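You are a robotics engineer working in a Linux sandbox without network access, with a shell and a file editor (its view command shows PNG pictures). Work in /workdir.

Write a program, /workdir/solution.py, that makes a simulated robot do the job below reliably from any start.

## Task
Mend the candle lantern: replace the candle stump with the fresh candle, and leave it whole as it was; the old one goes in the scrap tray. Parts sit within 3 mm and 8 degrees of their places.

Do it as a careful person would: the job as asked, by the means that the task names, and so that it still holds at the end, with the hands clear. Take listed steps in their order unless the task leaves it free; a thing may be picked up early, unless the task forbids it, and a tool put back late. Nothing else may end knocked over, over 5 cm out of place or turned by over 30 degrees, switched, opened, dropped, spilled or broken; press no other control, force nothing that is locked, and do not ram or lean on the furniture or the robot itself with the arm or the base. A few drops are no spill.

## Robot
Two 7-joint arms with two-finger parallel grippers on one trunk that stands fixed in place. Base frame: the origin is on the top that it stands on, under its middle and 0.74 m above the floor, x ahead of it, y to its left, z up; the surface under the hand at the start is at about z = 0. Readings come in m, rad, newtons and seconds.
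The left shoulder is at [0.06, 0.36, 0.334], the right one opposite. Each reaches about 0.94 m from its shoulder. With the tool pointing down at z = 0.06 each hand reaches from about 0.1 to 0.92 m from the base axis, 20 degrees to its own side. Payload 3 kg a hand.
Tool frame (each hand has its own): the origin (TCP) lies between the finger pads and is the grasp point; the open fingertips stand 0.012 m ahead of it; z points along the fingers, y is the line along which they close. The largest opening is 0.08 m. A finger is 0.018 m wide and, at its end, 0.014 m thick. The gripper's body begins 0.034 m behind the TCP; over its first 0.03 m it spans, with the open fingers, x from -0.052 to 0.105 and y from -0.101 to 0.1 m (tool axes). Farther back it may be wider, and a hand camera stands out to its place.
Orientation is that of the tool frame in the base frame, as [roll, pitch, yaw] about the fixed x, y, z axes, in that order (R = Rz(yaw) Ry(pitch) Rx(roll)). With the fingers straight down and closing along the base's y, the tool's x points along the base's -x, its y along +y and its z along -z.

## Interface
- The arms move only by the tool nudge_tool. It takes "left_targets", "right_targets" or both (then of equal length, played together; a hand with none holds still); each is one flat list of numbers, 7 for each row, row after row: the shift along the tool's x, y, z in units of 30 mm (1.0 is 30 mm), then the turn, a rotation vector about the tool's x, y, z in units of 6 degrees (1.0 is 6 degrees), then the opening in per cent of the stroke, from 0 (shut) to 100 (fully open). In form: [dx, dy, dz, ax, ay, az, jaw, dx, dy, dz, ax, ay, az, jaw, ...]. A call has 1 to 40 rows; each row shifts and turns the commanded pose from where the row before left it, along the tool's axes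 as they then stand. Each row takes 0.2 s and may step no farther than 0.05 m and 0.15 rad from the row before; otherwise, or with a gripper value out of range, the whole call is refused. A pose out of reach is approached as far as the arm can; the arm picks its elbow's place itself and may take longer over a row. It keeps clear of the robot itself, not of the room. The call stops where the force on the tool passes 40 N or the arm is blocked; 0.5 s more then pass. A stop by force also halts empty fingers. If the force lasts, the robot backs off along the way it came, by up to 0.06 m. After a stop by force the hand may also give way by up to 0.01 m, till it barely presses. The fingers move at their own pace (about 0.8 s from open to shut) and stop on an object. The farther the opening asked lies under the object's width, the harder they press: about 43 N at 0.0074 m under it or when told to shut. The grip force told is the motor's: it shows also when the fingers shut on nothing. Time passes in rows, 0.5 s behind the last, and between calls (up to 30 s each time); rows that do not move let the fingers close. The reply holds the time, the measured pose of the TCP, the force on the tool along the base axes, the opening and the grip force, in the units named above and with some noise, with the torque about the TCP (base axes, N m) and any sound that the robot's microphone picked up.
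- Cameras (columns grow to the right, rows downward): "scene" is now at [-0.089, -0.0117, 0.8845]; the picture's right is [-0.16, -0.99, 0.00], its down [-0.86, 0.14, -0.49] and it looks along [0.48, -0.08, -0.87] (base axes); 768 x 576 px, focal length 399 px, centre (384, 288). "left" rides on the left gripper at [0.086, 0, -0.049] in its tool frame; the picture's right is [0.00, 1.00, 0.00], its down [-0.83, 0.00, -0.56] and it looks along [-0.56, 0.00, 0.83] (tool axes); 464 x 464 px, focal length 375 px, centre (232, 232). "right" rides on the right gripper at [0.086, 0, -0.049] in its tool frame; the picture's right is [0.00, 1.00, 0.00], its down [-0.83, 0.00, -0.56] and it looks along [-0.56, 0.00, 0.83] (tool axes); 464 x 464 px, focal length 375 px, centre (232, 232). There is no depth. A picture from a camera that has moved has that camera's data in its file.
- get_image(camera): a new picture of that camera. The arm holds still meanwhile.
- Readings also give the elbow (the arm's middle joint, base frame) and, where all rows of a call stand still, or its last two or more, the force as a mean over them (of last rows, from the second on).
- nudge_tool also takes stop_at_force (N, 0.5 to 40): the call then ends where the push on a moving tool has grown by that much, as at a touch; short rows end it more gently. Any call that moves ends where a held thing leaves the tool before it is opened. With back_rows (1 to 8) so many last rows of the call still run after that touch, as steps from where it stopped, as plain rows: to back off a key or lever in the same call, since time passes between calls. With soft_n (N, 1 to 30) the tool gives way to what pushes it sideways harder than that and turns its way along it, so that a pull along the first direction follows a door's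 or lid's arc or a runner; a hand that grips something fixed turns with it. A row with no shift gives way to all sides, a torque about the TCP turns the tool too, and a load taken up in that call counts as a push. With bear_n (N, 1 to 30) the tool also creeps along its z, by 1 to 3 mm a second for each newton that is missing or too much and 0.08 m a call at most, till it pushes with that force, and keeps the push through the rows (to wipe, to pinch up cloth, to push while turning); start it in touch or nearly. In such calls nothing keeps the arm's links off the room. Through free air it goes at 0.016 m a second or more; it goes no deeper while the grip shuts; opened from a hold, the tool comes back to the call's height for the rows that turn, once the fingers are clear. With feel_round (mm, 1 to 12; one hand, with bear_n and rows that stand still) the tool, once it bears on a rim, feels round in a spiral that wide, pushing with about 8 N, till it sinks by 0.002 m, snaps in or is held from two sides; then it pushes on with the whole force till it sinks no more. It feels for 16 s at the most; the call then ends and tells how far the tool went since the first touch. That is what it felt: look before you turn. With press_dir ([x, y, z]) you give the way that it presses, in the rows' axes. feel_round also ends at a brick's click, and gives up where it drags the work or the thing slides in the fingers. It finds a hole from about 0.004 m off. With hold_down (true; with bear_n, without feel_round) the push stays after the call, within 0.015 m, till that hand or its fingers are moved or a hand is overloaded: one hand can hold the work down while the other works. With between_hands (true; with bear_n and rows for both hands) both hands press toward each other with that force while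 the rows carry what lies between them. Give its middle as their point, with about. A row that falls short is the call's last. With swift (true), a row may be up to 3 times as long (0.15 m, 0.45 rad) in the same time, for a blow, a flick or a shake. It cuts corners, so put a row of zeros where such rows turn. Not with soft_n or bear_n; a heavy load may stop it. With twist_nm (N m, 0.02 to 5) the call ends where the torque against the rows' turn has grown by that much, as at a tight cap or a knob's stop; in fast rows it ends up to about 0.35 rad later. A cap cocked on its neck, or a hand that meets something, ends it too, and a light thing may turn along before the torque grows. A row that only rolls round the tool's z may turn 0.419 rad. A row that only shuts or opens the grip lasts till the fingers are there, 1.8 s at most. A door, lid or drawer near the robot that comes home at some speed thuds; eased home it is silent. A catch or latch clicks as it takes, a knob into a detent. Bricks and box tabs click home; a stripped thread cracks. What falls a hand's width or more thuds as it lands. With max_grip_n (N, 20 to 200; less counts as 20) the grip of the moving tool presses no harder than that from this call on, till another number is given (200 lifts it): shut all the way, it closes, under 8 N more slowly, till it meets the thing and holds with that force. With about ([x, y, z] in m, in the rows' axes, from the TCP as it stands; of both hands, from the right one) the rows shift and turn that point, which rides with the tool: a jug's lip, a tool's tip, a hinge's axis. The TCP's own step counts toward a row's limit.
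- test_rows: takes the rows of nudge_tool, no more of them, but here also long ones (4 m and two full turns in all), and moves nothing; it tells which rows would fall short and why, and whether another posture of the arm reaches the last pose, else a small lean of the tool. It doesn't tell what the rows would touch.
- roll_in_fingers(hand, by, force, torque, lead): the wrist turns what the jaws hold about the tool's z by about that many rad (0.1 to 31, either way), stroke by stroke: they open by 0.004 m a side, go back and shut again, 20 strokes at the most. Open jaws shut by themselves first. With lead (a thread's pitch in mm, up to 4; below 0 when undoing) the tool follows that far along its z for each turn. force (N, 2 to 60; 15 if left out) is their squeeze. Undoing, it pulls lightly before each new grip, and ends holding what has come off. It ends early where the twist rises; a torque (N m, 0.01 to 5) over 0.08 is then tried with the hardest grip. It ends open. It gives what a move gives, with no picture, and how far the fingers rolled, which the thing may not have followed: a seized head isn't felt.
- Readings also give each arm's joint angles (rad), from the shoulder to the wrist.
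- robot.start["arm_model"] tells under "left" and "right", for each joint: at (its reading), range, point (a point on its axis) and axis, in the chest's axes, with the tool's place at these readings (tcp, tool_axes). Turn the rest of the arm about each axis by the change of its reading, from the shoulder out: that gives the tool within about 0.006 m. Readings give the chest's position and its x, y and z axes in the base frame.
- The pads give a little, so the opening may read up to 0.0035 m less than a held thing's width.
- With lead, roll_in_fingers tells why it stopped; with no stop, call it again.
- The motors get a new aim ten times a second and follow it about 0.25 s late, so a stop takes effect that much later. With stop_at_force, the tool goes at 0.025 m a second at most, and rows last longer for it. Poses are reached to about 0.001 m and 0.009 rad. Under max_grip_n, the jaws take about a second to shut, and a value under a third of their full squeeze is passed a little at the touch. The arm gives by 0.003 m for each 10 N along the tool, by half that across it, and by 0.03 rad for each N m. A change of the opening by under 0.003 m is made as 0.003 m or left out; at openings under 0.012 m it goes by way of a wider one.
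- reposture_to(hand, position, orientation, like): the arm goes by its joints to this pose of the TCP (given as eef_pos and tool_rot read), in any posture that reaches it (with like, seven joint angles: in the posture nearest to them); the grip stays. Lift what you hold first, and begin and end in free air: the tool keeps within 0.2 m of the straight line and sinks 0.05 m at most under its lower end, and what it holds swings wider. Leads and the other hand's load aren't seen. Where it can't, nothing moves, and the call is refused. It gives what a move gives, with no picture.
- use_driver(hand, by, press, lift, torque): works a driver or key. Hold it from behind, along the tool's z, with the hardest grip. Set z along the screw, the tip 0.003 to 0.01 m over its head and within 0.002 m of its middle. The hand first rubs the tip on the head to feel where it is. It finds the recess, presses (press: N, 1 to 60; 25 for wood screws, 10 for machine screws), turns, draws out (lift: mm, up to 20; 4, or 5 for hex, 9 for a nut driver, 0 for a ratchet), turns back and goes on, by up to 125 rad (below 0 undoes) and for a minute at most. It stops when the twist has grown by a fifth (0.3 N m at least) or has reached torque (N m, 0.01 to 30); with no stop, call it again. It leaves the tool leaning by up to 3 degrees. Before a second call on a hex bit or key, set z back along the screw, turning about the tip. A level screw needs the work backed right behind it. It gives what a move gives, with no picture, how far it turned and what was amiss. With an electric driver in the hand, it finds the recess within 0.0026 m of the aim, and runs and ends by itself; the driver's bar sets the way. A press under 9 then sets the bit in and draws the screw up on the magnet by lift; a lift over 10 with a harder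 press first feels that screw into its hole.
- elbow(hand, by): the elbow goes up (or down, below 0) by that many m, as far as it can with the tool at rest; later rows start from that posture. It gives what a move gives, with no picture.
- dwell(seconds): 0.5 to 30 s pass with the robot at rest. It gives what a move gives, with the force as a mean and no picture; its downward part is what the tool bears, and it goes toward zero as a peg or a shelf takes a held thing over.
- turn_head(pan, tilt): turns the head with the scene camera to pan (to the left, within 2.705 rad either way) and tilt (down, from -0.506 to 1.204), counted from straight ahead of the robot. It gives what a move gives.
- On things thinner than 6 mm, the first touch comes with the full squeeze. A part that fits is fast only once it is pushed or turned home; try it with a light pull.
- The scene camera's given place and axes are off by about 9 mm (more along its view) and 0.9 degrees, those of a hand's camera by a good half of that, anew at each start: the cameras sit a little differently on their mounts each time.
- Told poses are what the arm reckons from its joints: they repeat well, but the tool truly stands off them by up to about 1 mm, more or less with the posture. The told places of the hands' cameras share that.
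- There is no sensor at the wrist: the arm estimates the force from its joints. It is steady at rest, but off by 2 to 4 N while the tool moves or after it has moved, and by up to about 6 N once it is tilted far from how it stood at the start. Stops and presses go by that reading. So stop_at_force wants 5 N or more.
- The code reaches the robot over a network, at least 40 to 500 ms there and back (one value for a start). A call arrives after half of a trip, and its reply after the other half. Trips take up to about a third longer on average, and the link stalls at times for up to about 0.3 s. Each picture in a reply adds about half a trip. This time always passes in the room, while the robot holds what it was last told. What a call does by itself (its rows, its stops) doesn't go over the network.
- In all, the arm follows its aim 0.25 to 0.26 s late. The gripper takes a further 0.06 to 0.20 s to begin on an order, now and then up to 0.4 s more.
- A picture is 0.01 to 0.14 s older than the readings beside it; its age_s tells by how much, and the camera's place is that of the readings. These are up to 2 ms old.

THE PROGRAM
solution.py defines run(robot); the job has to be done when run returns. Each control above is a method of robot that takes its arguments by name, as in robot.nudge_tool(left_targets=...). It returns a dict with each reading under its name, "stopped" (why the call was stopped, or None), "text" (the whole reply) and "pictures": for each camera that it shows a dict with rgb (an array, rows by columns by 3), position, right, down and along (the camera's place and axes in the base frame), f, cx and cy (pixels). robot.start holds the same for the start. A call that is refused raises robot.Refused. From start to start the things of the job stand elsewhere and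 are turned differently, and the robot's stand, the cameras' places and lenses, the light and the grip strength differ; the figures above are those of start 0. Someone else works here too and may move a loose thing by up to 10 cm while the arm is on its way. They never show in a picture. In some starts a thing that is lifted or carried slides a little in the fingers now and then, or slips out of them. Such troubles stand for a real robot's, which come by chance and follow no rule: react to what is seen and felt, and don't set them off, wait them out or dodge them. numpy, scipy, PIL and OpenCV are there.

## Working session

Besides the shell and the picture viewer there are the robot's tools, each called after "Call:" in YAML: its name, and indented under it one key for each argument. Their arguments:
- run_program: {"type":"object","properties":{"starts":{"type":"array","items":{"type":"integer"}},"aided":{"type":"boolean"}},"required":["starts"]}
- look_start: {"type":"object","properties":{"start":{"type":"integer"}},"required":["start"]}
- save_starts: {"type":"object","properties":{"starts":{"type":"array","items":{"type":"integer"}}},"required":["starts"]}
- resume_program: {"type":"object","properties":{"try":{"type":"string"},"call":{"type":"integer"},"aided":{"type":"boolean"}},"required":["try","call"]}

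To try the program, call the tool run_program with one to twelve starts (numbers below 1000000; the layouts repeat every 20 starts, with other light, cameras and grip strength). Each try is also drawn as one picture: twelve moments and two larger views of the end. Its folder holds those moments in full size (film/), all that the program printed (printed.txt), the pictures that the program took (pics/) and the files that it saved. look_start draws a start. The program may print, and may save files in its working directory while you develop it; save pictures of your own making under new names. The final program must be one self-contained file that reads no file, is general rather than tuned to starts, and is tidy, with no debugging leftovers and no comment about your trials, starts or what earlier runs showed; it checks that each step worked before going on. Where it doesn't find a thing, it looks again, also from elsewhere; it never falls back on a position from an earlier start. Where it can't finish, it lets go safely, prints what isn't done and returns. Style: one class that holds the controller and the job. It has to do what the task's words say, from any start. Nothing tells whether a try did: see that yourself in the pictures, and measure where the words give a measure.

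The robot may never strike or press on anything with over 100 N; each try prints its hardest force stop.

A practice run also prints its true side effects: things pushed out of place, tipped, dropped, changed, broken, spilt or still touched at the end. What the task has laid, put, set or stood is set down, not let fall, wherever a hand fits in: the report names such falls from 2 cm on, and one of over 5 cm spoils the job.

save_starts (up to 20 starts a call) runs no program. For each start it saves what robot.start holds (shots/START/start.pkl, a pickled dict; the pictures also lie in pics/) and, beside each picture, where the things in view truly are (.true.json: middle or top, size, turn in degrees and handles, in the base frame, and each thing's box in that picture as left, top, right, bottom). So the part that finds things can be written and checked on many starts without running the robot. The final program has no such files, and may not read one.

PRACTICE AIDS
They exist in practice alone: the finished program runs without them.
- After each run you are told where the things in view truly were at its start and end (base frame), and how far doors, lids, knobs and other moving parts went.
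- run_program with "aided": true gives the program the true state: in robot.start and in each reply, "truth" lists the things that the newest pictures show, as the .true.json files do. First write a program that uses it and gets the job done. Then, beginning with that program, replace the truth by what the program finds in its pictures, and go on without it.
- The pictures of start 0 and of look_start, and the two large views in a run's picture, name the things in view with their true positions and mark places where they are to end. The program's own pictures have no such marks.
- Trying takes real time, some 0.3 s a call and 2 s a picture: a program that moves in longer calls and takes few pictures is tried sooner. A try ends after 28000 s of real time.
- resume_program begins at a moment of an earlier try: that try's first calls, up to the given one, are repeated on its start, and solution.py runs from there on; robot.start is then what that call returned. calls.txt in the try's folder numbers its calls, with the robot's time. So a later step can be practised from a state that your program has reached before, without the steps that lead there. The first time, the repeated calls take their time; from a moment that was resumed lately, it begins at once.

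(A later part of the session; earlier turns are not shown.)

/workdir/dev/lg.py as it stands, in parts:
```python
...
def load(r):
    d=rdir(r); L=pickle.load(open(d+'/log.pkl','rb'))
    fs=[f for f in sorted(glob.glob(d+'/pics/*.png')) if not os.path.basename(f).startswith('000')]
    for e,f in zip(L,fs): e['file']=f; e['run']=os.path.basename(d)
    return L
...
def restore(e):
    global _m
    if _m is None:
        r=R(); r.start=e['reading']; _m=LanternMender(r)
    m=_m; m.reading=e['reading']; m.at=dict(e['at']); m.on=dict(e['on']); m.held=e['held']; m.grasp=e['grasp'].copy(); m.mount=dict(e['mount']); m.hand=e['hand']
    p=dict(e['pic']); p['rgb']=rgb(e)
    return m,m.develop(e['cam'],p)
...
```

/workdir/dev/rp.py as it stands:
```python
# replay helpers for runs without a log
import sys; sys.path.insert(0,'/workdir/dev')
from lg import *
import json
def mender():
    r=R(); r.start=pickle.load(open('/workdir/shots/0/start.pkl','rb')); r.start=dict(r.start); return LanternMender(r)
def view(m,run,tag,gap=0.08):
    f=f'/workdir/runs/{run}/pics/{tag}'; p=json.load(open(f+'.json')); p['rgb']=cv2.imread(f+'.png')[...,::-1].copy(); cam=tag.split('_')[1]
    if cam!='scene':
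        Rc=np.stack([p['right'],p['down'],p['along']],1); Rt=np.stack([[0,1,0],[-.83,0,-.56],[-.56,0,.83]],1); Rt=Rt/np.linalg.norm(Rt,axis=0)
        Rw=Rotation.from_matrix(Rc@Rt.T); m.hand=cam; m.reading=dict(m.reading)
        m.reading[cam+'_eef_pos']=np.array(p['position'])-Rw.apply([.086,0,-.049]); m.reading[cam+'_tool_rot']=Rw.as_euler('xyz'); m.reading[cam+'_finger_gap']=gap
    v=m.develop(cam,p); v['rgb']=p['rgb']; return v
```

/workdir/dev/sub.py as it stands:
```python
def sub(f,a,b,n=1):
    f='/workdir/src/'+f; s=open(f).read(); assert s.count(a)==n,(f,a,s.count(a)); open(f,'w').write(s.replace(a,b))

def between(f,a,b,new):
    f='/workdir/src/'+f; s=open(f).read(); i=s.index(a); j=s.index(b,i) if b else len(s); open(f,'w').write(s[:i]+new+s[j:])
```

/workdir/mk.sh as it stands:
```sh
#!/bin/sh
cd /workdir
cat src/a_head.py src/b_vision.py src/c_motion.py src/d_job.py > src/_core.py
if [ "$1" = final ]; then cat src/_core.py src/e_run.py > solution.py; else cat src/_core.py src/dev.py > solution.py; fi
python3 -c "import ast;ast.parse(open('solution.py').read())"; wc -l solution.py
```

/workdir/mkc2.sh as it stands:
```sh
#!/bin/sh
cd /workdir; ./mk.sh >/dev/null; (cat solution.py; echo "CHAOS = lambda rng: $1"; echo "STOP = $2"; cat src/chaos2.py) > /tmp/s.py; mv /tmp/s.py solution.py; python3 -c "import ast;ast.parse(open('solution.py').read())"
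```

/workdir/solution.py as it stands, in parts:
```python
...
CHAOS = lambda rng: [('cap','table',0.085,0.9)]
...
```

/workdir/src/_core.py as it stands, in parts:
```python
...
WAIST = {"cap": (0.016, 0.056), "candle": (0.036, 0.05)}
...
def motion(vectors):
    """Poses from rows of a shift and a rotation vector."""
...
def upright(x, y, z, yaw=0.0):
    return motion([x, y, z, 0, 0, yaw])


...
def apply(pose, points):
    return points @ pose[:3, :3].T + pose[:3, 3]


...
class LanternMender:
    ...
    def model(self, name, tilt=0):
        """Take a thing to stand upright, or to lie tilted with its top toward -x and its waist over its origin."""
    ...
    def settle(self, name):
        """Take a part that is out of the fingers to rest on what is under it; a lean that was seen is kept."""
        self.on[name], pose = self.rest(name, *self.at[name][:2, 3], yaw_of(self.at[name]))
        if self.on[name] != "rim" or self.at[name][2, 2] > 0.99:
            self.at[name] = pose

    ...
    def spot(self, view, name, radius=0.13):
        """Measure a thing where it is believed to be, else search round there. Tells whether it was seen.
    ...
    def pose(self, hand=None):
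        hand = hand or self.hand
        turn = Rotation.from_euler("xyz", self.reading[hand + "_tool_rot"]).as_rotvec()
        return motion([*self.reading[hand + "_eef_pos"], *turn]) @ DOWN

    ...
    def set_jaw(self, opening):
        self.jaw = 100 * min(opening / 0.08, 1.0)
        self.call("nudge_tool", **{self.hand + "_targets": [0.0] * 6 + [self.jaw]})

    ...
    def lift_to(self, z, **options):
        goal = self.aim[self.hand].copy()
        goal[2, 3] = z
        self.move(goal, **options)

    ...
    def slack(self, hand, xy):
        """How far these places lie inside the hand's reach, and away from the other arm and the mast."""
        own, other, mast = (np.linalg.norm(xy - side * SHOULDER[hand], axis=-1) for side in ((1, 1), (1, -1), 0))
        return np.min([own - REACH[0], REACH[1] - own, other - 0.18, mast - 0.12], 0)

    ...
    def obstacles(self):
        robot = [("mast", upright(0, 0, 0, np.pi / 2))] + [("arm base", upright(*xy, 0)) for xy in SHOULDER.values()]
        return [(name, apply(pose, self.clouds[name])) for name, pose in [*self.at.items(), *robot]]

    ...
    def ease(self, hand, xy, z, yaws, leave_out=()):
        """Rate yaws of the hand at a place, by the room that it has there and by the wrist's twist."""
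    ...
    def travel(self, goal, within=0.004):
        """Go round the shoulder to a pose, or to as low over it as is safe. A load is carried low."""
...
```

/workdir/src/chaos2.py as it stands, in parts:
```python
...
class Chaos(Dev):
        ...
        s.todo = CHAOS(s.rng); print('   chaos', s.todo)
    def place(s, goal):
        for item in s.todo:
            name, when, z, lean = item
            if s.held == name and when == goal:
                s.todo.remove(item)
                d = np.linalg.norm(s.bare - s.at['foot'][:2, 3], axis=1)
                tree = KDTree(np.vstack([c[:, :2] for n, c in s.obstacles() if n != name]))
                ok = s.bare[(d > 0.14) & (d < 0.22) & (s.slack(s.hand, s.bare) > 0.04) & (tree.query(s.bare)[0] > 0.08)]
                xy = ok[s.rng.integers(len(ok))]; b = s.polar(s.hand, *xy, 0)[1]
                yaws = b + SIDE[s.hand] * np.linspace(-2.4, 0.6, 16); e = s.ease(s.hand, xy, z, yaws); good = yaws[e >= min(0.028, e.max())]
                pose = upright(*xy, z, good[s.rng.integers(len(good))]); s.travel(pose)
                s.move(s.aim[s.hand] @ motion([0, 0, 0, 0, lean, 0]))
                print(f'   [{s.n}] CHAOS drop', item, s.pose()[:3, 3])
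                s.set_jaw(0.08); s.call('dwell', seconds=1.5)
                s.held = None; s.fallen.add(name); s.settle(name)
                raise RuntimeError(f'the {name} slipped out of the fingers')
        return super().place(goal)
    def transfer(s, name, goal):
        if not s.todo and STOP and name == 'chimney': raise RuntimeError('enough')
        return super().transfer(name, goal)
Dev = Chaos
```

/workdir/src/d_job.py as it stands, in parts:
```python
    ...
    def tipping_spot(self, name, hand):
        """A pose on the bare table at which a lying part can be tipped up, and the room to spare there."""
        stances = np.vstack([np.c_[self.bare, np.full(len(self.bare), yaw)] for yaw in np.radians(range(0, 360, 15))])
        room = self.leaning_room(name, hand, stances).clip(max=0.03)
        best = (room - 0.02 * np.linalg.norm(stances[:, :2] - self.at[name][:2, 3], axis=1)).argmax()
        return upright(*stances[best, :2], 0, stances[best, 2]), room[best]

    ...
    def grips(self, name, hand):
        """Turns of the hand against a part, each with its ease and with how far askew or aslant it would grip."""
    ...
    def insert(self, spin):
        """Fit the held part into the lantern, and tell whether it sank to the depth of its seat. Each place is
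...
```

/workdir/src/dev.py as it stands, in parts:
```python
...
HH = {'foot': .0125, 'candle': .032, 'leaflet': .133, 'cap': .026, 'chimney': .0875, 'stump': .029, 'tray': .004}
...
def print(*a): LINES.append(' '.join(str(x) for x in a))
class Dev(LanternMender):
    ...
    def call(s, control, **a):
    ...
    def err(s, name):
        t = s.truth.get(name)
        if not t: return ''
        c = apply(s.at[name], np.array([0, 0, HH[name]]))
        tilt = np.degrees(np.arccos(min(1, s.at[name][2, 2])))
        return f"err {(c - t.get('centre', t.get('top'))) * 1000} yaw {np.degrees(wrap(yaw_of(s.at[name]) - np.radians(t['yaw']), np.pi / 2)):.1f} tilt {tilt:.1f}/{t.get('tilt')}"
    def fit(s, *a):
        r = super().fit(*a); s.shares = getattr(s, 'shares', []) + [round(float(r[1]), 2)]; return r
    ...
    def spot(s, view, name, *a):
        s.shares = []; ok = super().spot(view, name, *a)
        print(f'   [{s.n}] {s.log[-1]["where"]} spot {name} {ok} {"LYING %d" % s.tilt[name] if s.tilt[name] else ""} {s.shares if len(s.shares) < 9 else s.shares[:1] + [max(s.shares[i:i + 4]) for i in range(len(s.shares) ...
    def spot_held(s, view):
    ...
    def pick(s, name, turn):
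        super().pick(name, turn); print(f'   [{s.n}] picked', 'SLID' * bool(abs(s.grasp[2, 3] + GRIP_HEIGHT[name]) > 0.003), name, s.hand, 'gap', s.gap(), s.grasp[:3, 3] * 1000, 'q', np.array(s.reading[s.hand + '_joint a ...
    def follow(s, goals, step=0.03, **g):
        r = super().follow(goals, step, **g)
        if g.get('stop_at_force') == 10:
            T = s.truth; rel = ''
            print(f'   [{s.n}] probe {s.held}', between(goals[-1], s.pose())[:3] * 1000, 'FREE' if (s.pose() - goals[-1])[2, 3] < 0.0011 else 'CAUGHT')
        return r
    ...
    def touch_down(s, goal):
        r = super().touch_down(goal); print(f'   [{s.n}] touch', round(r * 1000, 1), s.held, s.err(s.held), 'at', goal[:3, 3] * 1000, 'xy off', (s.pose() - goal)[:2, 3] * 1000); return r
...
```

```bash
cd /workdir && ./mkc2.sh "[('cap','table',0.1,rng.uniform(1.1,1.4))]" True; tail -c 300 solution.py
```

```text
 s.settle(name)
                raise RuntimeError(f'the {name} slipped out of the fingers')
        return super().place(goal)
    def transfer(s, name, goal):
        if not s.todo and STOP and name == 'chimney': raise RuntimeError('enough')
        return super().transfer(name, goal)
Dev = Chaos
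```

Call:
run_program:
  starts: [200,201,204,208]
  aided: true

```text
start 200: the program ran to its end; ended at 125 s after 56 calls; force stops 0; side effects: none; picture: runs/032_start200/film.png
truly, at the start (base frame, m): lantern foot middle [0.251, 0.001, 0.013], turned -43.0 degrees; fresh candle middle [0.362, 0.239, 0.032], turned 156.0 degrees; glass chimney middle [0.251, 0.001, 0.104], turned -43.0 degrees; smoke cap middle [0.251, 0.001, 0.209], turned -43.0 degrees; candle stump middle [0.251, 0.001, 0.045], turned -43.0 degrees; scrap tray top [0.31, -0.36, 0.004], turned -90.0 degrees; leaflet middle [0.604, 0.012, 0.133], turned -72.0 degrees
truly, at the end (base frame, m): lantern foot middle [0.251, 0.001, 0.013], turned -43.0 degrees; fresh candle middle [0.362, 0.239, 0.032], turned 156.0 degrees; glass chimney middle [0.251, 0.001, 0.104], turned -43.0 degrees; smoke cap middle [0.403, -0.112, 0.026], turned 58.0 degrees; candle stump middle [0.251, 0.001, 0.045], turned -43.0 degrees; scrap tray top [0.31, -0.36, 0.004], turned -90.0 degrees; leaflet middle [0.604, 0.012, 0.133], turned -72.0 degrees

start 201: the program ran to its end; ended at 119 s after 50 calls; force stops 0; side effects: none; picture: runs/032_start201/film.png
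truly, at the start (base frame, m): lantern foot middle [0.349, -0.02, 0.013], turned -151.0 degrees; fresh candle middle [0.194, 0.221, 0.032], turned -85.0 degrees; glass chimney middle [0.349, -0.02, 0.104], turned -151.0 degrees; smoke cap middle [0.349, -0.02, 0.209], turned -151.0 degrees; candle stump middle [0.349, -0.02, 0.045], turned -151.0 degrees; scrap tray top [0.26, -0.31, 0.004], turned -90.0 degrees; leaflet middle [0.583, -0.129, 0.133], turned -84.0 degrees
truly, at the end (base frame, m): lantern foot middle [0.349, -0.02, 0.013], turned -151.0 degrees; fresh candle middle [0.194, 0.221, 0.032], turned -85.0 degrees; glass chimney middle [0.349, -0.021, 0.104], turned -152.0 degrees; smoke cap middle [0.393, 0.177, 0.026], turned -145.0 degrees; candle stump middle [0.349, -0.02, 0.045], turned -151.0 degrees; scrap tray top [0.26, -0.31, 0.004], turned -90.0 degrees

start 204: the program ran to its end; ended at 138 s after 54 calls; force stops 1, the hardest at 40 N; side effects: none; picture: runs/032_start204/film.png
truly, at the start (base frame, m): lantern foot middle [0.37, -0.111, 0.013], turned -42.0 degrees; fresh candle middle [0.337, 0.09, 0.032], turned 134.0 degrees; glass chimney middle [0.37, -0.111, 0.104], turned -42.0 degrees; smoke cap middle [0.37, -0.111, 0.209], turned -42.0 degrees; candle stump middle [0.37, -0.111, 0.045], turned -42.0 degrees; scrap tray top [0.31, -0.41, 0.004], turned -90.0 degrees; leaflet middle [0.617, 0.0, 0.133], turned -100.0 degrees; scrap tray middle [0.31, -0.41, 0.013], turned -90.0 degrees
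truly, at the end (base frame, m): lantern foot middle [0.37, -0.111, 0.013], turned -42.0 degrees; fresh candle middle [0.337, 0.09, 0.032], turned 134.0 degrees; glass chimney middle [0.371, -0.111, 0.104], turned -42.0 degrees; smoke cap middle [0.21, 0.003, 0.026], turned 27.0 degrees; candle stump middle [0.37, -0.111, 0.045], turned -42.0 degrees; scrap tray top [0.31, -0.41, 0.004], turned -90.0 degrees

start 208: the program ran to its end; ended at 177 s after 75 calls; force stops 0; side effects: none; picture: runs/032_start208/film.png
truly, at the start (base frame, m): lantern foot middle [0.362, 0.271, 0.013], turned -97.0 degrees; fresh candle middle [0.248, 0.109, 0.032], turned 177.0 degrees; glass chimney middle [0.362, 0.271, 0.104], turned -97.0 degrees; smoke cap middle [0.362, 0.271, 0.209], turned -97.0 degrees; candle stump middle [0.362, 0.271, 0.045], turned -97.0 degrees; scrap tray top [0.31, -0.21, 0.004], turned -90.0 degrees; leaflet middle [0.596, 0.158, 0.133], turned -96.0 degrees
truly, at the end (base frame, m): lantern foot middle [0.362, 0.271, 0.013], turned -97.0 degrees; fresh candle middle [0.248, 0.109, 0.032], turned 177.0 degrees; glass chimney middle [0.362, 0.271, 0.104], turned -97.0 degrees; smoke cap middle [0.531, -0.4, 0.021], turned -86.0 degrees; candle stump middle [0.362, 0.271, 0.045], turned -97.0 degrees; scrap tray top [0.31, -0.21, 0.004], turned -90.0 degrees
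```

```bash
cd /workdir && for s in 200 201 204 208; do echo "## $s"; sed -n '/CHAOS\|STOP/,$p' runs/032_start$s/dev.txt | cut -c1-190 | head -24; done
```

```text
## 200
## 201
   [37] t=98.2 STOP stopped in row 11 (left hand): the arm was blocked; the commanded pose is now the measured z 0.1089 gap 0.0151
   [37] NOTE the left wrist leant on something, up to 28 N 
   [37] !!! TRUE MOVE chimney [349. -20. 104.] -> [339. -25. 109.] yaw -2 tilt 0 7 hand [403.2 138.5 108.9] gap 0.0151
   [37] !!! TRUE SLIDE cap [ -0.   -0.4 -22.9] -> [  0.1  -0.2 -23.3] yaw -25 tilt 0 0 hand [403.2 138.5 108.9] gap 0.0151
   [38] NOTE the left wrist leant on something, up to 11 N 
Bringing the cap to the table: the left hand was stopped on its way.
   [39] !!! TRUE MOVE chimney [339. -25. 109.] -> [349. -21. 104.] yaw 1 tilt 7 0 hand [393.3 177.3  71.2] gap 0.0151
   [39] !!! TRUE SLIDE cap [ -0.8  -0.4 -22.9] -> [ -0.7  -0.2 -23.2] yaw 23 tilt 0 0 hand [393.3 177.3  71.2] gap 0.0151
   [40] held cap [0.88, 0.88, 0.87, 0.25, 0.19] d=[0. 0. 0.] err [ 0.2 -0.8  0.4] yaw -28.6 tilt 0.5/0 gap 0.0151
   [42] touch 0.1 cap err [  0.9  -1.  -21.9] yaw -28.5 tilt 0.4/0 at [395.5 177.2  48.8] xy off [-1.5 -0.1]
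   [48] ['look_round', 'find'] spot cap True  [0.82] err [ 1.7 -0.8  0. ] yaw -28.5 tilt 0.0/0 z=0.320
Stopped: enough.
Not done: the chimney to the table, the stump to the tray, the candle to the foot, the chimney to the foot, the cap to the foot.
END calls 50 pics 13 t 119.1 real 63
## 204
   [41] t=113.8 STOP stopped in row 8 (left hand): the force on the tool passed its limit at 40 N (the readings z 0.1004 gap 0.0152
   [41] NOTE the left wrist leant on something, up to 7 N 
   [41] !!! TRUE SLIDE cap [ -0.5   0.1 -21.9] -> [  0.5  -0.3 -22.6] yaw 6 tilt 0 0 hand [229.3 -35.6 100.4] gap 0.0152
Bringing the cap to the table: the left hand was stopped on its way.
   [43] !!! TRUE SLIDE cap [  0.5  -0.5 -22.6] -> [  0.3  -0.4 -21.9] yaw -6 tilt 0 0 hand [210.    3.5  72.9] gap 0.0152
   [44] held cap [0.82, 0.82, 0.82, 0.82, 0.17] d=[0. 0. 0.] err [0.1 0.6 0.6] yaw 42.2 tilt 0.4/0 gap 0.0152
   [46] touch 0.1 cap err [ -0.    0.2 -23.9] yaw 42.2 tilt 0.4/0 at [209.9   4.   48.3] xy off [-0.  -0.9]
   [52] ['look_round', 'find'] spot cap True  [0.83] err [-0.2  0.5  0. ] yaw 42.2 tilt 0.0/0 z=0.321
Stopped: enough.
Not done: the chimney to the table, the stump to the tray, the candle to the foot, the chimney to the foot, the cap to the foot.
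END calls 54 pics 13 t 138.1 real 68
## 208
   [41] CHAOS drop ('cap', 'table', 0.1, 1.3718363617087297) [0.4 0.1 0.1]
   [42] !!! TRUE SLIDE cap [ -0.4  -0.1 -21.4] -> [ 74.7  -5.7 -22.8] yaw -89 tilt 0 53 hand [391.7  68.9  98.8] gap 0.08
Bringing the cap to the table: the cap slipped out of the fingers.
   [47] ['look_round', 'find'] spot cap True LYING 130 [0.12, 0.55, 0.86, 0.45] err [ 8.8 -1.5  5. ] yaw -15.7 tilt 0.0/130 z=0.319
   [51] ['close_on', 'pick'] spot cap True LYING 130 [0.8, 0.25, 0.8, 0.29] err [ 8.7 -0.7  5. ] yaw -19.8 tilt 0.0/130 z=0.103
   [56] ['close_on', 'pick'] spot cap True LYING 130 [0.87, 0.27, 0.87, 0.3] err [ 8.7 -0.9  5. ] yaw -20.0 tilt 0.0/130 z=0.030
   [64] held cap [0.92, 0.92, 0.91, 0.91, 0.1] d=[0. 0. 0.] err [ 8.3 -0.4  5.4] yaw -20.0 tilt 0.1/130 gap 0.0563
   [64] picked SLID cap right gap 0.0563 [ -0.5   0.  -29.6] q [ 1.1  0.5 -0.2  2.2  0.2  0.5  0.8]
   [66] held cap [0.91, 0.91, 0.91, 0.91, 0.09] d=[0. 0. 0.] err [2.3 6.9 5.1] yaw -20.0 tilt 0.5/130 gap 0.0563
   [68] touch 0.0 cap err [  2.2   6.4 -20. ] yaw -20.1 tilt 0.1/130 at [ 533.  -391.9   29.6] xy off [ 0.5 -0.1]
Stopped: max() iterable argument is empty.
Not done: the cap to the table, the chimney to the table, the stump to the tray, the candle to the foot, the chimney to the foot, the cap to the foot.
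END calls 75 pics 17 t 176.8 real 87
```

```bash
cd /workdir && tail -12 runs/032_start208/calls.txt | tr '\n' ';'; grep -n "Bringing" runs/032_start200/dev.txt; timeout 200 python3 /dev/stdin <<'E'
import sys; sys.path.insert(0,'/workdir/dev')
from rp import *
L=load('/workdir/runs/032_start208'); e=L[-1]; print(e['n'],e['where'],e['cam'],e['at']['cap'],e['on'])
m,v=restore(e); m.model('cap',130); m.fallen={'cap'}; m.handled={'cap'}
print(m.spot(v,'cap'))
E
```

```text
64 153.4 s get_image;65 159.0 s nudge_tool;66 159.2 s get_image;67 164.1 s nudge_tool;68 165.3 s dwell;69 166.4 s nudge_tool;70 167.7 s nudge_tool;71 169.2 s nudge_tool;72 173.3 s nudge_tool;73 173.5 s get_image;74 174.8 s nudge_tool;75 176.8 s nudge_tool;29:Bringing the cap to the table: the left hand fell 0.013 m short.
73 ['look_round', 'find'] right [[ 0.26 -0.97  0.    0.53]
 [ 0.97  0.26  0.   -0.39]
 [ 0.    0.    1.    0.  ]
 [ 0.    0.    0.    1.  ]] {'cap': 'table', 'chimney': 'foot', 'stump': 'foot', 'candle': 'table'}
True
```

```bash
cd /workdir && python3 - <<'E'
import sys; sys.path.insert(0,'dev')
from sub import sub, between
sub('dev.py',"if len(s.shares) < 9 else","if len(s.shares) < 13 else")
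sub('dev.py',"""        c = apply(s.at[name], np.array([0, 0, HH[name]]))
""","""        c = apply(s.at[name], np.array([0, 0, HH[name]]))
        if s.tilt[name]:
            a = np.radians(s.tilt[name]); k = HH[name] - WAIST[name][0]; c = apply(s.at[name], np.array([-k * np.sin(a), 0, s.grip_height[name] - 0.003 + k * np.cos(a)]))
""")
sub('dev.py',"GRIP_HEIGHT[name]","s.grip_height[name]")
between('chaos2.py','    def place(s, goal):','    def transfer','''    def place(s, goal):
        for item in s.todo[:1]:
            name, when, z, lean = item
            if s.held == name and when == goal and z:
                s.todo.remove(item)
                p = s.tipping_spot(name, s.hand)[0]; s.travel(upright(0, 0, z) @ p @ upright(0.03, 0, 0))
                s.follow([s.aim[s.hand] @ motion([0, 0, 0, 0, lean, 0])])
                print(f'   [{s.n}] CHAOS drop', item, s.pose()[:3, 3] * 1000)
                s.set_jaw(0.08); s.call('dwell', seconds=1.5)
                s.held = None; s.fallen.add(name); s.settle(name); s.lift_to(0.2)
                raise RuntimeError(f'the {name} slipped out of the fingers')
        return super().place(goal)
    def lay_near(s, name):
        item = s.todo.pop(0); d = np.linalg.norm(s.bare - s.at['foot'][:2, 3], axis=1)
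        tree = KDTree(np.vstack([c[:, :2] for n, c in s.obstacles() if n != name]))
        ok = s.bare[(d < item[3]) & (s.slack(s.hand, s.bare) > 0.02) & (tree.query(s.bare)[0] > 0.06)]
        s.pick(name, max(s.grips(name, s.hand), key=lambda g: g[1] - g[2])[0])
        for _ in range(99):
            xy = ok[s.rng.integers(len(ok))]; yaw = s.rng.uniform(0, 6.28)
            if s.ease(s.hand, xy, 0.03, np.array([yaw]))[0] > 0.008: break
        goal = upright(*xy, -s.grasp[2, 3], yaw); s.travel(goal); s.touch_down(goal); s.held = None; s.settle(name); s.set_jaw(0.08); s.lift_to(0.1)
        print(f'   [{s.n}] CHAOS laid', xy * 1000, yaw); raise RuntimeError('laid')
    def can_tip(s, name):
        if s.tilt[name] and s.todo and s.todo[0][0] == name and not s.todo[0][2]: s.lay_near(name)
        return super().can_tip(name)
''')
E
./mkc2.sh "[('cap','table',0.1,rng.uniform(1.2,1.4))] + [('cap','',0,0.2)] * int(rng.integers(2))" True
```

```text
(no output)
```

Call:
run_program:
  starts: [200,201,204,208]
  aided: true

```text
start 200: the program ran to its end; ended at 621 s after 240 calls; force stops 0; side effects: none; picture: runs/033_start200/film.png
truly, at the start (base frame, m): lantern foot middle [0.251, 0.001, 0.013], turned -43.0 degrees; fresh candle middle [0.362, 0.239, 0.032], turned 156.0 degrees; glass chimney middle [0.251, 0.001, 0.104], turned -43.0 degrees; smoke cap middle [0.251, 0.001, 0.209], turned -43.0 degrees; candle stump middle [0.251, 0.001, 0.045], turned -43.0 degrees; scrap tray top [0.31, -0.36, 0.004], turned -90.0 degrees; leaflet middle [0.604, 0.012, 0.133], turned -72.0 degrees
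truly, at the end (base frame, m): lantern foot middle [0.251, 0.001, 0.013], turned -43.0 degrees; fresh candle middle [0.362, 0.239, 0.032], turned 156.0 degrees; glass chimney middle [0.251, 0.001, 0.104], turned -43.0 degrees; smoke cap middle [0.443, 0.521, 0.033], turned 160.0 degrees; candle stump middle [0.251, 0.001, 0.045], turned -43.0 degrees; scrap tray top [0.31, -0.36, 0.004], turned -90.0 degrees

start 201: the program ran to its end; ended at 482 s after 260 calls; force stops 0; side effects: none; picture: runs/033_start201/film.png
truly, at the start (base frame, m): lantern foot middle [0.349, -0.02, 0.013], turned -151.0 degrees; fresh candle middle [0.194, 0.221, 0.032], turned -85.0 degrees; glass chimney middle [0.349, -0.02, 0.104], turned -151.0 degrees; smoke cap middle [0.349, -0.02, 0.209], turned -151.0 degrees; candle stump middle [0.349, -0.02, 0.045], turned -151.0 degrees; scrap tray top [0.26, -0.31, 0.004], turned -90.0 degrees; leaflet middle [0.583, -0.129, 0.133], turned -84.0 degrees
truly, at the end (base frame, m): lantern foot middle [0.349, -0.02, 0.013], turned -151.0 degrees; fresh candle middle [0.35, -0.02, 0.048], turned -152.0 degrees; glass chimney middle [0.35, -0.021, 0.104], turned -152.0 degrees; smoke cap middle [0.349, -0.021, 0.209], turned -144.0 degrees; candle stump middle [0.263, -0.274, 0.033], turned 134.0 degrees; scrap tray top [0.26, -0.31, 0.004], turned -90.0 degrees; leaflet middle [0.583, -0.129, 0.133], turned -84.0 degrees

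start 204: the program ran to its end; ended at 692 s after 196 calls; force stops 0; side effects: none; picture: runs/033_start204/film.png
truly, at the start (base frame, m): lantern foot middle [0.37, -0.111, 0.013], turned -42.0 degrees; fresh candle middle [0.337, 0.09, 0.032], turned 134.0 degrees; glass chimney middle [0.37, -0.111, 0.104], turned -42.0 degrees; smoke cap middle [0.37, -0.111, 0.209], turned -42.0 degrees; candle stump middle [0.37, -0.111, 0.045], turned -42.0 degrees; scrap tray top [0.31, -0.41, 0.004], turned -90.0 degrees; leaflet middle [0.617, 0.0, 0.133], turned -100.0 degrees; scrap tray middle [0.31, -0.41, 0.013], turned -90.0 degrees
truly, at the end (base frame, m): lantern foot middle [0.37, -0.111, 0.013], turned -42.0 degrees; fresh candle middle [0.337, 0.09, 0.032], turned 134.0 degrees; glass chimney middle [0.37, -0.111, 0.104], turned -42.0 degrees; smoke cap middle [0.486, 0.463, 0.033], turned 107.0 degrees; candle stump middle [0.37, -0.111, 0.045], turned -42.0 degrees; scrap tray top [0.31, -0.41, 0.004], turned -90.0 degrees

start 208: the program ran to its end; ended at 234 s after 94 calls; force stops 0; side effects: none; picture: runs/033_start208/film.png
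truly, at the start (base frame, m): lantern foot middle [0.362, 0.271, 0.013], turned -97.0 degrees; fresh candle middle [0.248, 0.109, 0.032], turned 177.0 degrees; glass chimney middle [0.362, 0.271, 0.104], turned -97.0 degrees; smoke cap middle [0.362, 0.271, 0.209], turned -97.0 degrees; candle stump middle [0.362, 0.271, 0.045], turned -97.0 degrees; scrap tray top [0.31, -0.21, 0.004], turned -90.0 degrees; leaflet middle [0.596, 0.158, 0.133], turned -96.0 degrees
truly, at the end (base frame, m): lantern foot middle [0.362, 0.271, 0.013], turned -97.0 degrees; fresh candle middle [0.248, 0.109, 0.032], turned 177.0 degrees; glass chimney middle [0.362, 0.271, 0.104], turned -97.0 degrees; smoke cap middle [0.555, -0.401, 0.033], turned -27.0 degrees; candle stump middle [0.362, 0.271, 0.045], turned -97.0 degrees; scrap tray top [0.31, -0.21, 0.004], turned -90.0 degrees
```

```bash
cd /workdir && for s in 200 201 204 208; do echo "## $s"; sed -n '/CHAOS\|STOP\|Bringing/,$p' runs/033_start$s/dev.txt | sed "s/\['look_round', 'find'\]/LR/; s/\['close_on', /[/; s/  */ /g; s/hand \[.*//" | cut -c1-150 | head -$([ $s = 201 ] && echo 3 || echo 17); done
```

```text
## 200
 [39] CHAOS drop ('cap', 'table', 0.1, 1.2290464350899808) [464.1 506.1 100.9]
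 [40] !!! TRUE SLIDE cap [ -0.9 0.4 -23. ] -> [99.2 1.8 37.6] yaw -53 tilt 0 60 
Bringing the cap to the table: the cap slipped out of the fingers.
 [45] LR spot cap True LYING 130 [0.0, 0.35, 0.86, 0.38] err [ 0.6 -0.2 -0.7] yaw 34.5 tilt 0.0/130 z=0.322
 [48] ['pick'] spot cap True LYING 130 [0.73, 0.2, 0.73, 0.34] err [ 0. 0.2 -0.7] yaw 34.1 tilt 0.0/130 z=0.104
 [51] ['pick'] spot cap True LYING 130 [0.85, 0.37, 0.85, 0.41] err [-0.2 0.2 -0.7] yaw 34.2 tilt 0.0/130 z=0.029
 [56] held cap [0.9, 0.9, 0.9, 0.19, 0.19] d=[0. 0. 0.] err [ 0. -0.1 -0.7] yaw 34.2 tilt 0.0/130 gap 0.0567
 [56] picked cap left gap 0.0567 [ 0. 0. -29.6] q [ 0.1 0.4 -0.2 2.5 0.3 0.3 -1.2]
 [61] touch -0.2 cap err [-237. -644.9 -24.9] yaw 31.3 tilt 0.3/130 at [ 282.3 -192.1 29.6] xy off [0. 0.7]
 [63] !!! TRUE MOVE cap [ 283. -180. 21.] -> [ 276. -188. 21.] yaw 16 tilt 130 130 
 [63] CHAOS laid [ 282.3 -192.1] 5.462455680150278
Bringing the cap to the table: laid.
 [68] LR spot cap True LYING 130 [0.79, 0.33, 0.78, 0.78, 0.45, 0.49, 0.67, 0.69, 0.48, 0.47] err [-1.1 0.5 -0.7] yaw 23.9 tilt 0.0/130 z=0.321
 [72] ['pick'] spot cap True LYING 130 [0.75, 0.33, 0.76, 0.36] err [-0.8 0.2 -0.7] yaw 26.2 tilt 0.0/130 z=0.104
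 [75] ['pick'] spot cap True LYING 130 [0.86, 0.35, 0.86, 0.43] err [-0.5 -0.1 -0.7] yaw 26.6 tilt 0.0/130 z=0.029
 [83] held cap [0.91, 0.91, 0.91, 0.12, 0.19] d=[0. 0. 0.] err [-1. -0.5 -0.7] yaw 26.6 tilt 0.1/130 gap 0.0567
 [83] picked cap left gap 0.0567 [ -0.1 0. -30. ] q [ 1. 0.5 0.2 2. -0.1 0.6 0.4]
## 201
 [38] CHAOS drop ('cap', 'table', 0.1, 1.2822928670076352) [479.1 331.8 98.8]
 [39] !!! TRUE SLIDE cap [ -0.9 -0.1 -22.8] -> [ 53.4 2.9 -78.3] yaw 22 tilt 0 74 
Bringing the cap to the table: the cap slipped out of the fingers.
## 204
 [40] CHAOS drop ('cap', 'table', 0.1, 1.2750330099713383) [462.1 435.7 100.2]
 [41] !!! TRUE SLIDE cap [ -0.5 -0.8 -22.7] -> [83.4 -0.2 3.5] yaw 26 tilt 0 57 
Bringing the cap to the table: the cap slipped out of the fingers.
 [47] LR spot cap True LYING 130 [0.0, 65, 0.87, 0.5] err [-1.3 0.2 -0.7] yaw -23.3 tilt 0.0/130 z=0.319
 [50] ['pick'] spot cap True LYING 130 [0.94, 0.38, 0.94, 0.42] err [-0.3 -0. -0.7] yaw -18.0 tilt 0.0/130 z=0.104
 [53] ['pick'] spot cap True LYING 130 [0.95, 0.51, 0.95, 0.62] err [-0.8 0.4 -0.7] yaw -21.9 tilt 0.0/130 z=0.030
 [59] held cap [0.9, 0.9, 0.9, 0.09, 0.11] d=[0. 0. 0.] err [-0.1 -0.3 -0.2] yaw -21.9 tilt 0.1/130 gap 0.0574
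 [59] picked cap left gap 0.0574 [ -0.3 0. -29.9] q [-0.1 0.2 -0. 2.7 0. 0.2 -2.1]
 [65] touch -0.1 cap err [-204.8 -632.9 -24.8] yaw -6.6 tilt 0.3/130 at [ 250.2 -216.1 29.9] xy off [-0.5 0.5]
 [67] CHAOS laid [ 250.2 -216.1] 4.655320716851415
Bringing the cap to the table: laid.
 [73] LR spot cap True LYING 130 [0.87, 0.87, 0.82, 0.87, 0.88, 0.87, 0.47, 0.44, 0.55, 0.41] err [-0.5 0.9 -0.7] yaw -37.4 tilt 0.0/129 z=0.320
 [77] ['pick'] spot cap True LYING 130 [0.94, 0.44, 0.94, 0.48] err [-0.6 0.4 -0.7] yaw -39.9 tilt 0.0/129 z=0.104
 [80] ['pick'] spot cap True LYING 130 [0.94, 0.46, 0.94, 0.64] err [-1. 0.3 -0.7] yaw -44.8 tilt 0.0/129 z=0.029
 [85] held cap [0.9, 0.9, 0.9, 0.24, 0.22] d=[0. 0. 0.] err [-0.7 -0.4 -0.4] yaw -44.8 tilt 0.0/130 gap 0.0579
 [85] picked cap left gap 0.0579 [ -0.3 0. -29.6] q [ 0.9 0.4 0.4 2. -0.2 0.8 -0.3]
 [88] held cap [0.9, 0.9, 0.9, 0.15, 0.05] d=[0. 0. 0.] err [ 0.1 -0.7 -0.5] yaw -44.9 tilt 0.5/130 gap 0.0579
## 208
 [42] CHAOS drop ('cap', 'table', 0.1, 1.381224241139153) [ 540.2 -362.9 97.3]
 [43] !!! TRUE SLIDE cap [ -0.1 0.4 -22.4] -> [ 75.3 -0.9 -11.4] yaw -52 tilt 1 51 
Bringing the cap to the table: the cap slipped out of the fingers.
 [49] LR spot cap True [0.09, 63, 0.87, 0.6] err [ 3.9 -2.9 5. ] yaw 31.3 tilt 0.0/130 z=0.319
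 [52] ['pick'] spot cap True LYING 130 [0.51, 0.5, 0.95, 0.42] err [ 1.2 0.2 -0.7] yaw 43.2 tilt 0.0/130 z=0.101
Bringing the cap to the table: the cap doesn't lie as it seemed to.
 [56] LR spot cap True LYING 130 [0.83, 0.86, 0.67, 0.65, 0.63, 0.6, 0.47, 0.5, 0.47, 0.43] err [ 0.2 -0.4 -0.7] yaw -38.4 tilt 0.0/130 z=0.320
 [59] ['pick'] spot cap True LYING 130 [0.94, 0.35, 0.94, 0.58] err [ 1.9 0.1 -0.7] yaw 39.3 tilt 0.0/130 z=0.104
 [62] ['pick'] spot cap True LYING 130 [0.94, 0.55, 0.94, 0.7] err [ 1.4 0.3 -0.7] yaw 42.6 tilt 0.0/130 z=0.030
 [67] held cap [0.9, 0.9, 0.9, 0.05, 0.9] d=[0. 0. 0.] err [-0.3 0.6 -0. ] yaw 41.6 tilt 0.0/130 gap 0.0568
 [67] picked cap right gap 0.0568 [ 0.3 0. -29.9] q [-0. 0.4 0. 2.4 -0. 0.3 -1.4]
 [69] held cap [0.9, 0.9, 0.9, 0.11, 0.9] d=[0. 0. 0.] err [ 0. -0.3 -1. ] yaw 42.0 tilt 0.1/130 gap 0.0568
 [71] touch 0.0 cap err [ -0. -0.4 -24.7] yaw 42.1 tilt 0.2/130 at [ 532.7 -392.3 29.9] xy off [ 0.4 -0.2]
 [73] !!! TRUE MOVE cap [ 541. -397. 21.] -> [ 554. -396. 21.] yaw 2 tilt 130 130 
 [74] !!! TRUE MOVE cap [ 554. -396. 21.] -> [ 556. -397. 21.] yaw 0 tilt 130 130 
 [76] LR spot cap True LYING 130 [0.32, 75, 0.81, 0.48] err [ 1. -0.9 -0.7] yaw -11.7 tilt 0.0/130 z=0.320
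 [76] TIP cap right 130 [ 0.6 -0.4] (np.float64(0.5001707834499758), np.float64(-0.0611815877048808), np.float64(-1.3399003727113743))
```

```bash
cd /workdir && for s in 200 204 208; do echo "## $s"; sed -n '/TIP/,$p' runs/033_start$s/dev.txt | sed "s/\['look_round', 'find'\]/LR/; s/\['close_on', /[/; s/  */ /g; s/hand \[.*//; s/np.float64//g; s/\(\.[0-9][0-9]\)[0-9]*/\1/g" | cut -c1-150 | head -16; done
```

```text
## 200
 [138] TIP cap left 130 [0.4 0.5] ((0.40), (0.40), (-1.58))
 [141] ['tip_up'] spot cap True LYING 130 [0.75, 0.23, 0.76, 0.29] err [ 0.2 -0.2 -0.7] yaw -21.0 tilt 0.0/130 z=0.10
 [144] ['tip_up'] spot cap True LYING 130 [0.86, 0.34, 0.86, 0.38] err [ 0.1 0.1 -0.7] yaw -20.3 tilt 0.0/130 z=0.02
 [148] !!! TRUE MOVE cap [428. 527. 21.] -> [428. 529. 66.] yaw -43 tilt 130 45 
 [149] !!! TRUE MOVE cap [428. 529. 66.] -> [428. 529. 39.] yaw 0 tilt 45 45 
 [149] probe None [-0.6 0.4 -0.4] FREE
 [150] !!! TRUE MOVE cap [428. 529. 39.] -> [427. 531. 33.] yaw 2 tilt 45 48 
 [153] LR spot cap True LYING 130 [0.77, 0.74, 0.87, 0.86, 0.87, 0.83, 0.33, 0.31, 0.36, 0.39] err [ 5.6 -14.2 -12.7] yaw 19.2 tilt 0.0/48 z=0.32
 [156] ['pick'] spot cap True LYING 130 [0.94, 0.3, 0.94, 0.37] err [ 5.7 -14.1 -12.7] yaw 21.0 tilt 0.0/48 z=0.10
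 [159] ['pick'] spot cap True LYING 130 [0.95, 0.37, 0.95, 0.64] err [ 5.7 -14.3 -12.7] yaw 19.7 tilt 0.0/48 z=0.03
 [165] held cap [0.89, 0.89, 0.89, 0.05, 0.06] d=[0. 0. 0.] err [ 5.2 -15.1 -12.7] yaw 20.7 tilt 0.0/48 gap 0.05
 [165] picked cap left gap 0.05 [ -0.1 0. -29.7] q [ 1.8 -0.4 -2.4 2.6 -0.9 0.4 -1. ]
 [167] held cap [0.89, 0.89, 0.89, 0.05, 0.04] d=[0. 0. 0.] err [ -0.2 14.2 -12.7] yaw 19.9 tilt 0.1/48 gap 0.05
 [169] touch -0.0 cap err [ -1.1 14.5 -36.7] yaw 19.9 tilt 0.1/48 at [442.3 527.9 29.7] xy off [-0.4 -0. ]
 [171] !!! TRUE MOVE cap [437. 522. 34.] -> [443. 521. 33.] yaw 0 tilt 47 48 
 [175] LR spot cap True LYING 130 [0.58, 0.63, 0.63, 0.57] err [ -1.4 15.6 -12.7] yaw 22.8 tilt 0.0/48 z=0.32
## 204
 [95] TIP cap left 130 [0.5 0.5] ((0.42), (0.25), (-2.22))
 [98] ['tip_up'] spot cap True LYING 130 [0.73, 0.23, 0.73, 0.41] err [ 0.2 0.5 -0.7] yaw -43.9 tilt 0.0/129 z=0.10
 [102] ['tip_up'] spot cap True LYING 130 [0.85, 0.3, 0.85, 0.41] err [ 0. 0.6 -0.7] yaw -43.9 tilt 0.0/129 z=0.02
 [107] !!! TRUE MOVE cap [471. 472. 21.] -> [473. 474. 66.] yaw -91 tilt 129 44 
 [108] !!! TRUE MOVE cap [473. 474. 66.] -> [472. 474. 39.] yaw 0 tilt 44 44 
 [108] probe None [-0.2 -0.3 -0.6] FREE
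 [109] !!! TRUE MOVE cap [472. 474. 39.] -> [483. 467. 33.] yaw 7 tilt 44 46 
 [110] !!! TRUE MOVE cap [483. 467. 33.] -> [486. 463. 33.] yaw -4 tilt 46 49 
 [113] LR spot cap True LYING 90 [0.28, 52, 0.61, 0.79] err [ 0.6 -0.6 -4. ] yaw -4.8 tilt 0.0/49 z=0.32
 [116] ['pick'] spot cap False LYING 90 [0.37, 0.3, 0.34, 0.37] err [ 0.6 -0.6 -4. ] yaw -4.8 tilt 0.0/49 z=0.10
Bringing the cap to the table: lost sight of the cap.
 [119] LR spot cap True LYING 90 [0.8, 0.53, 0.55, 0.55, 0.49, 0.43, 0.8, 0.8, 0.8, 0.52] err [-0.3 -0.2 -4. ] yaw -0.3 tilt 0.0/49 z=0.31
 [122] ['pick'] spot cap False LYING 90 [0.33, 0.28, 0.36, 0.35] err [-0.3 -0.2 -4. ] yaw -0.3 tilt 0.0/49 z=0.10
Bringing the cap to the table: lost sight of the cap.
 [125] LR spot cap True LYING 90 [0.84, 0.5, 0.53, 0.47, 0.52, 0.42, 0.83, 0.83, 0.84, 0.51] err [-0.2 -0.2 -4. ] yaw -0.2 tilt 0.0/49 z=0.32
 [128] ['pick'] spot cap False LYING 90 [0.36, 0.31, 0.35, 0.36] err [-0.2 -0.2 -4. ] yaw -0.2 tilt 0.0/49 z=0.10
## 208
 [76] TIP cap right 130 [ 0.6 -0.4] ((0.50), (-0.06), (-1.33))
 [79] ['tip_up'] spot cap True LYING 130 [0.74, 0.2, 0.74, 0.3] err [ 0.7 -0.3 -0.7] yaw -10.1 tilt 0.0/130 z=0.10
 [83] ['tip_up'] spot cap True LYING 130 [0.88, 0.27, 0.88, 0.33] err [ 0.8 -0.5 -0.7] yaw -10.9 tilt 0.0/130 z=0.03
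 [86] !!! TRUE MOVE cap [ 557. -397. 21.] -> [ 557. -399. 66.] yaw -23 tilt 130 45 
 [87] !!! TRUE MOVE cap [ 557. -399. 66.] -> [ 556. -400. 38.] yaw 0 tilt 45 45 
 [87] probe None [-0.1 -0.4 -0.9] FREE
 [88] !!! TRUE MOVE cap [ 556. -400. 38.] -> [ 555. -401. 33.] yaw 1 tilt 45 48 
 [92] LR spot cap True [0.87, 0.87, 0.66, 0.65, 0.68, 0.65, 0.41, 0.41, 0.32, 0.46] err [ 6.7 8.7 -7. ] yaw 11.1 tilt 0.0/48 z=0.32
Stopped: enough.
Not done: the chimney to the table, the stump to the tray, the candle to the foot, the chimney to the foot, the cap to the foot.
END calls 94 pics 22 t 234.4 real 117
```

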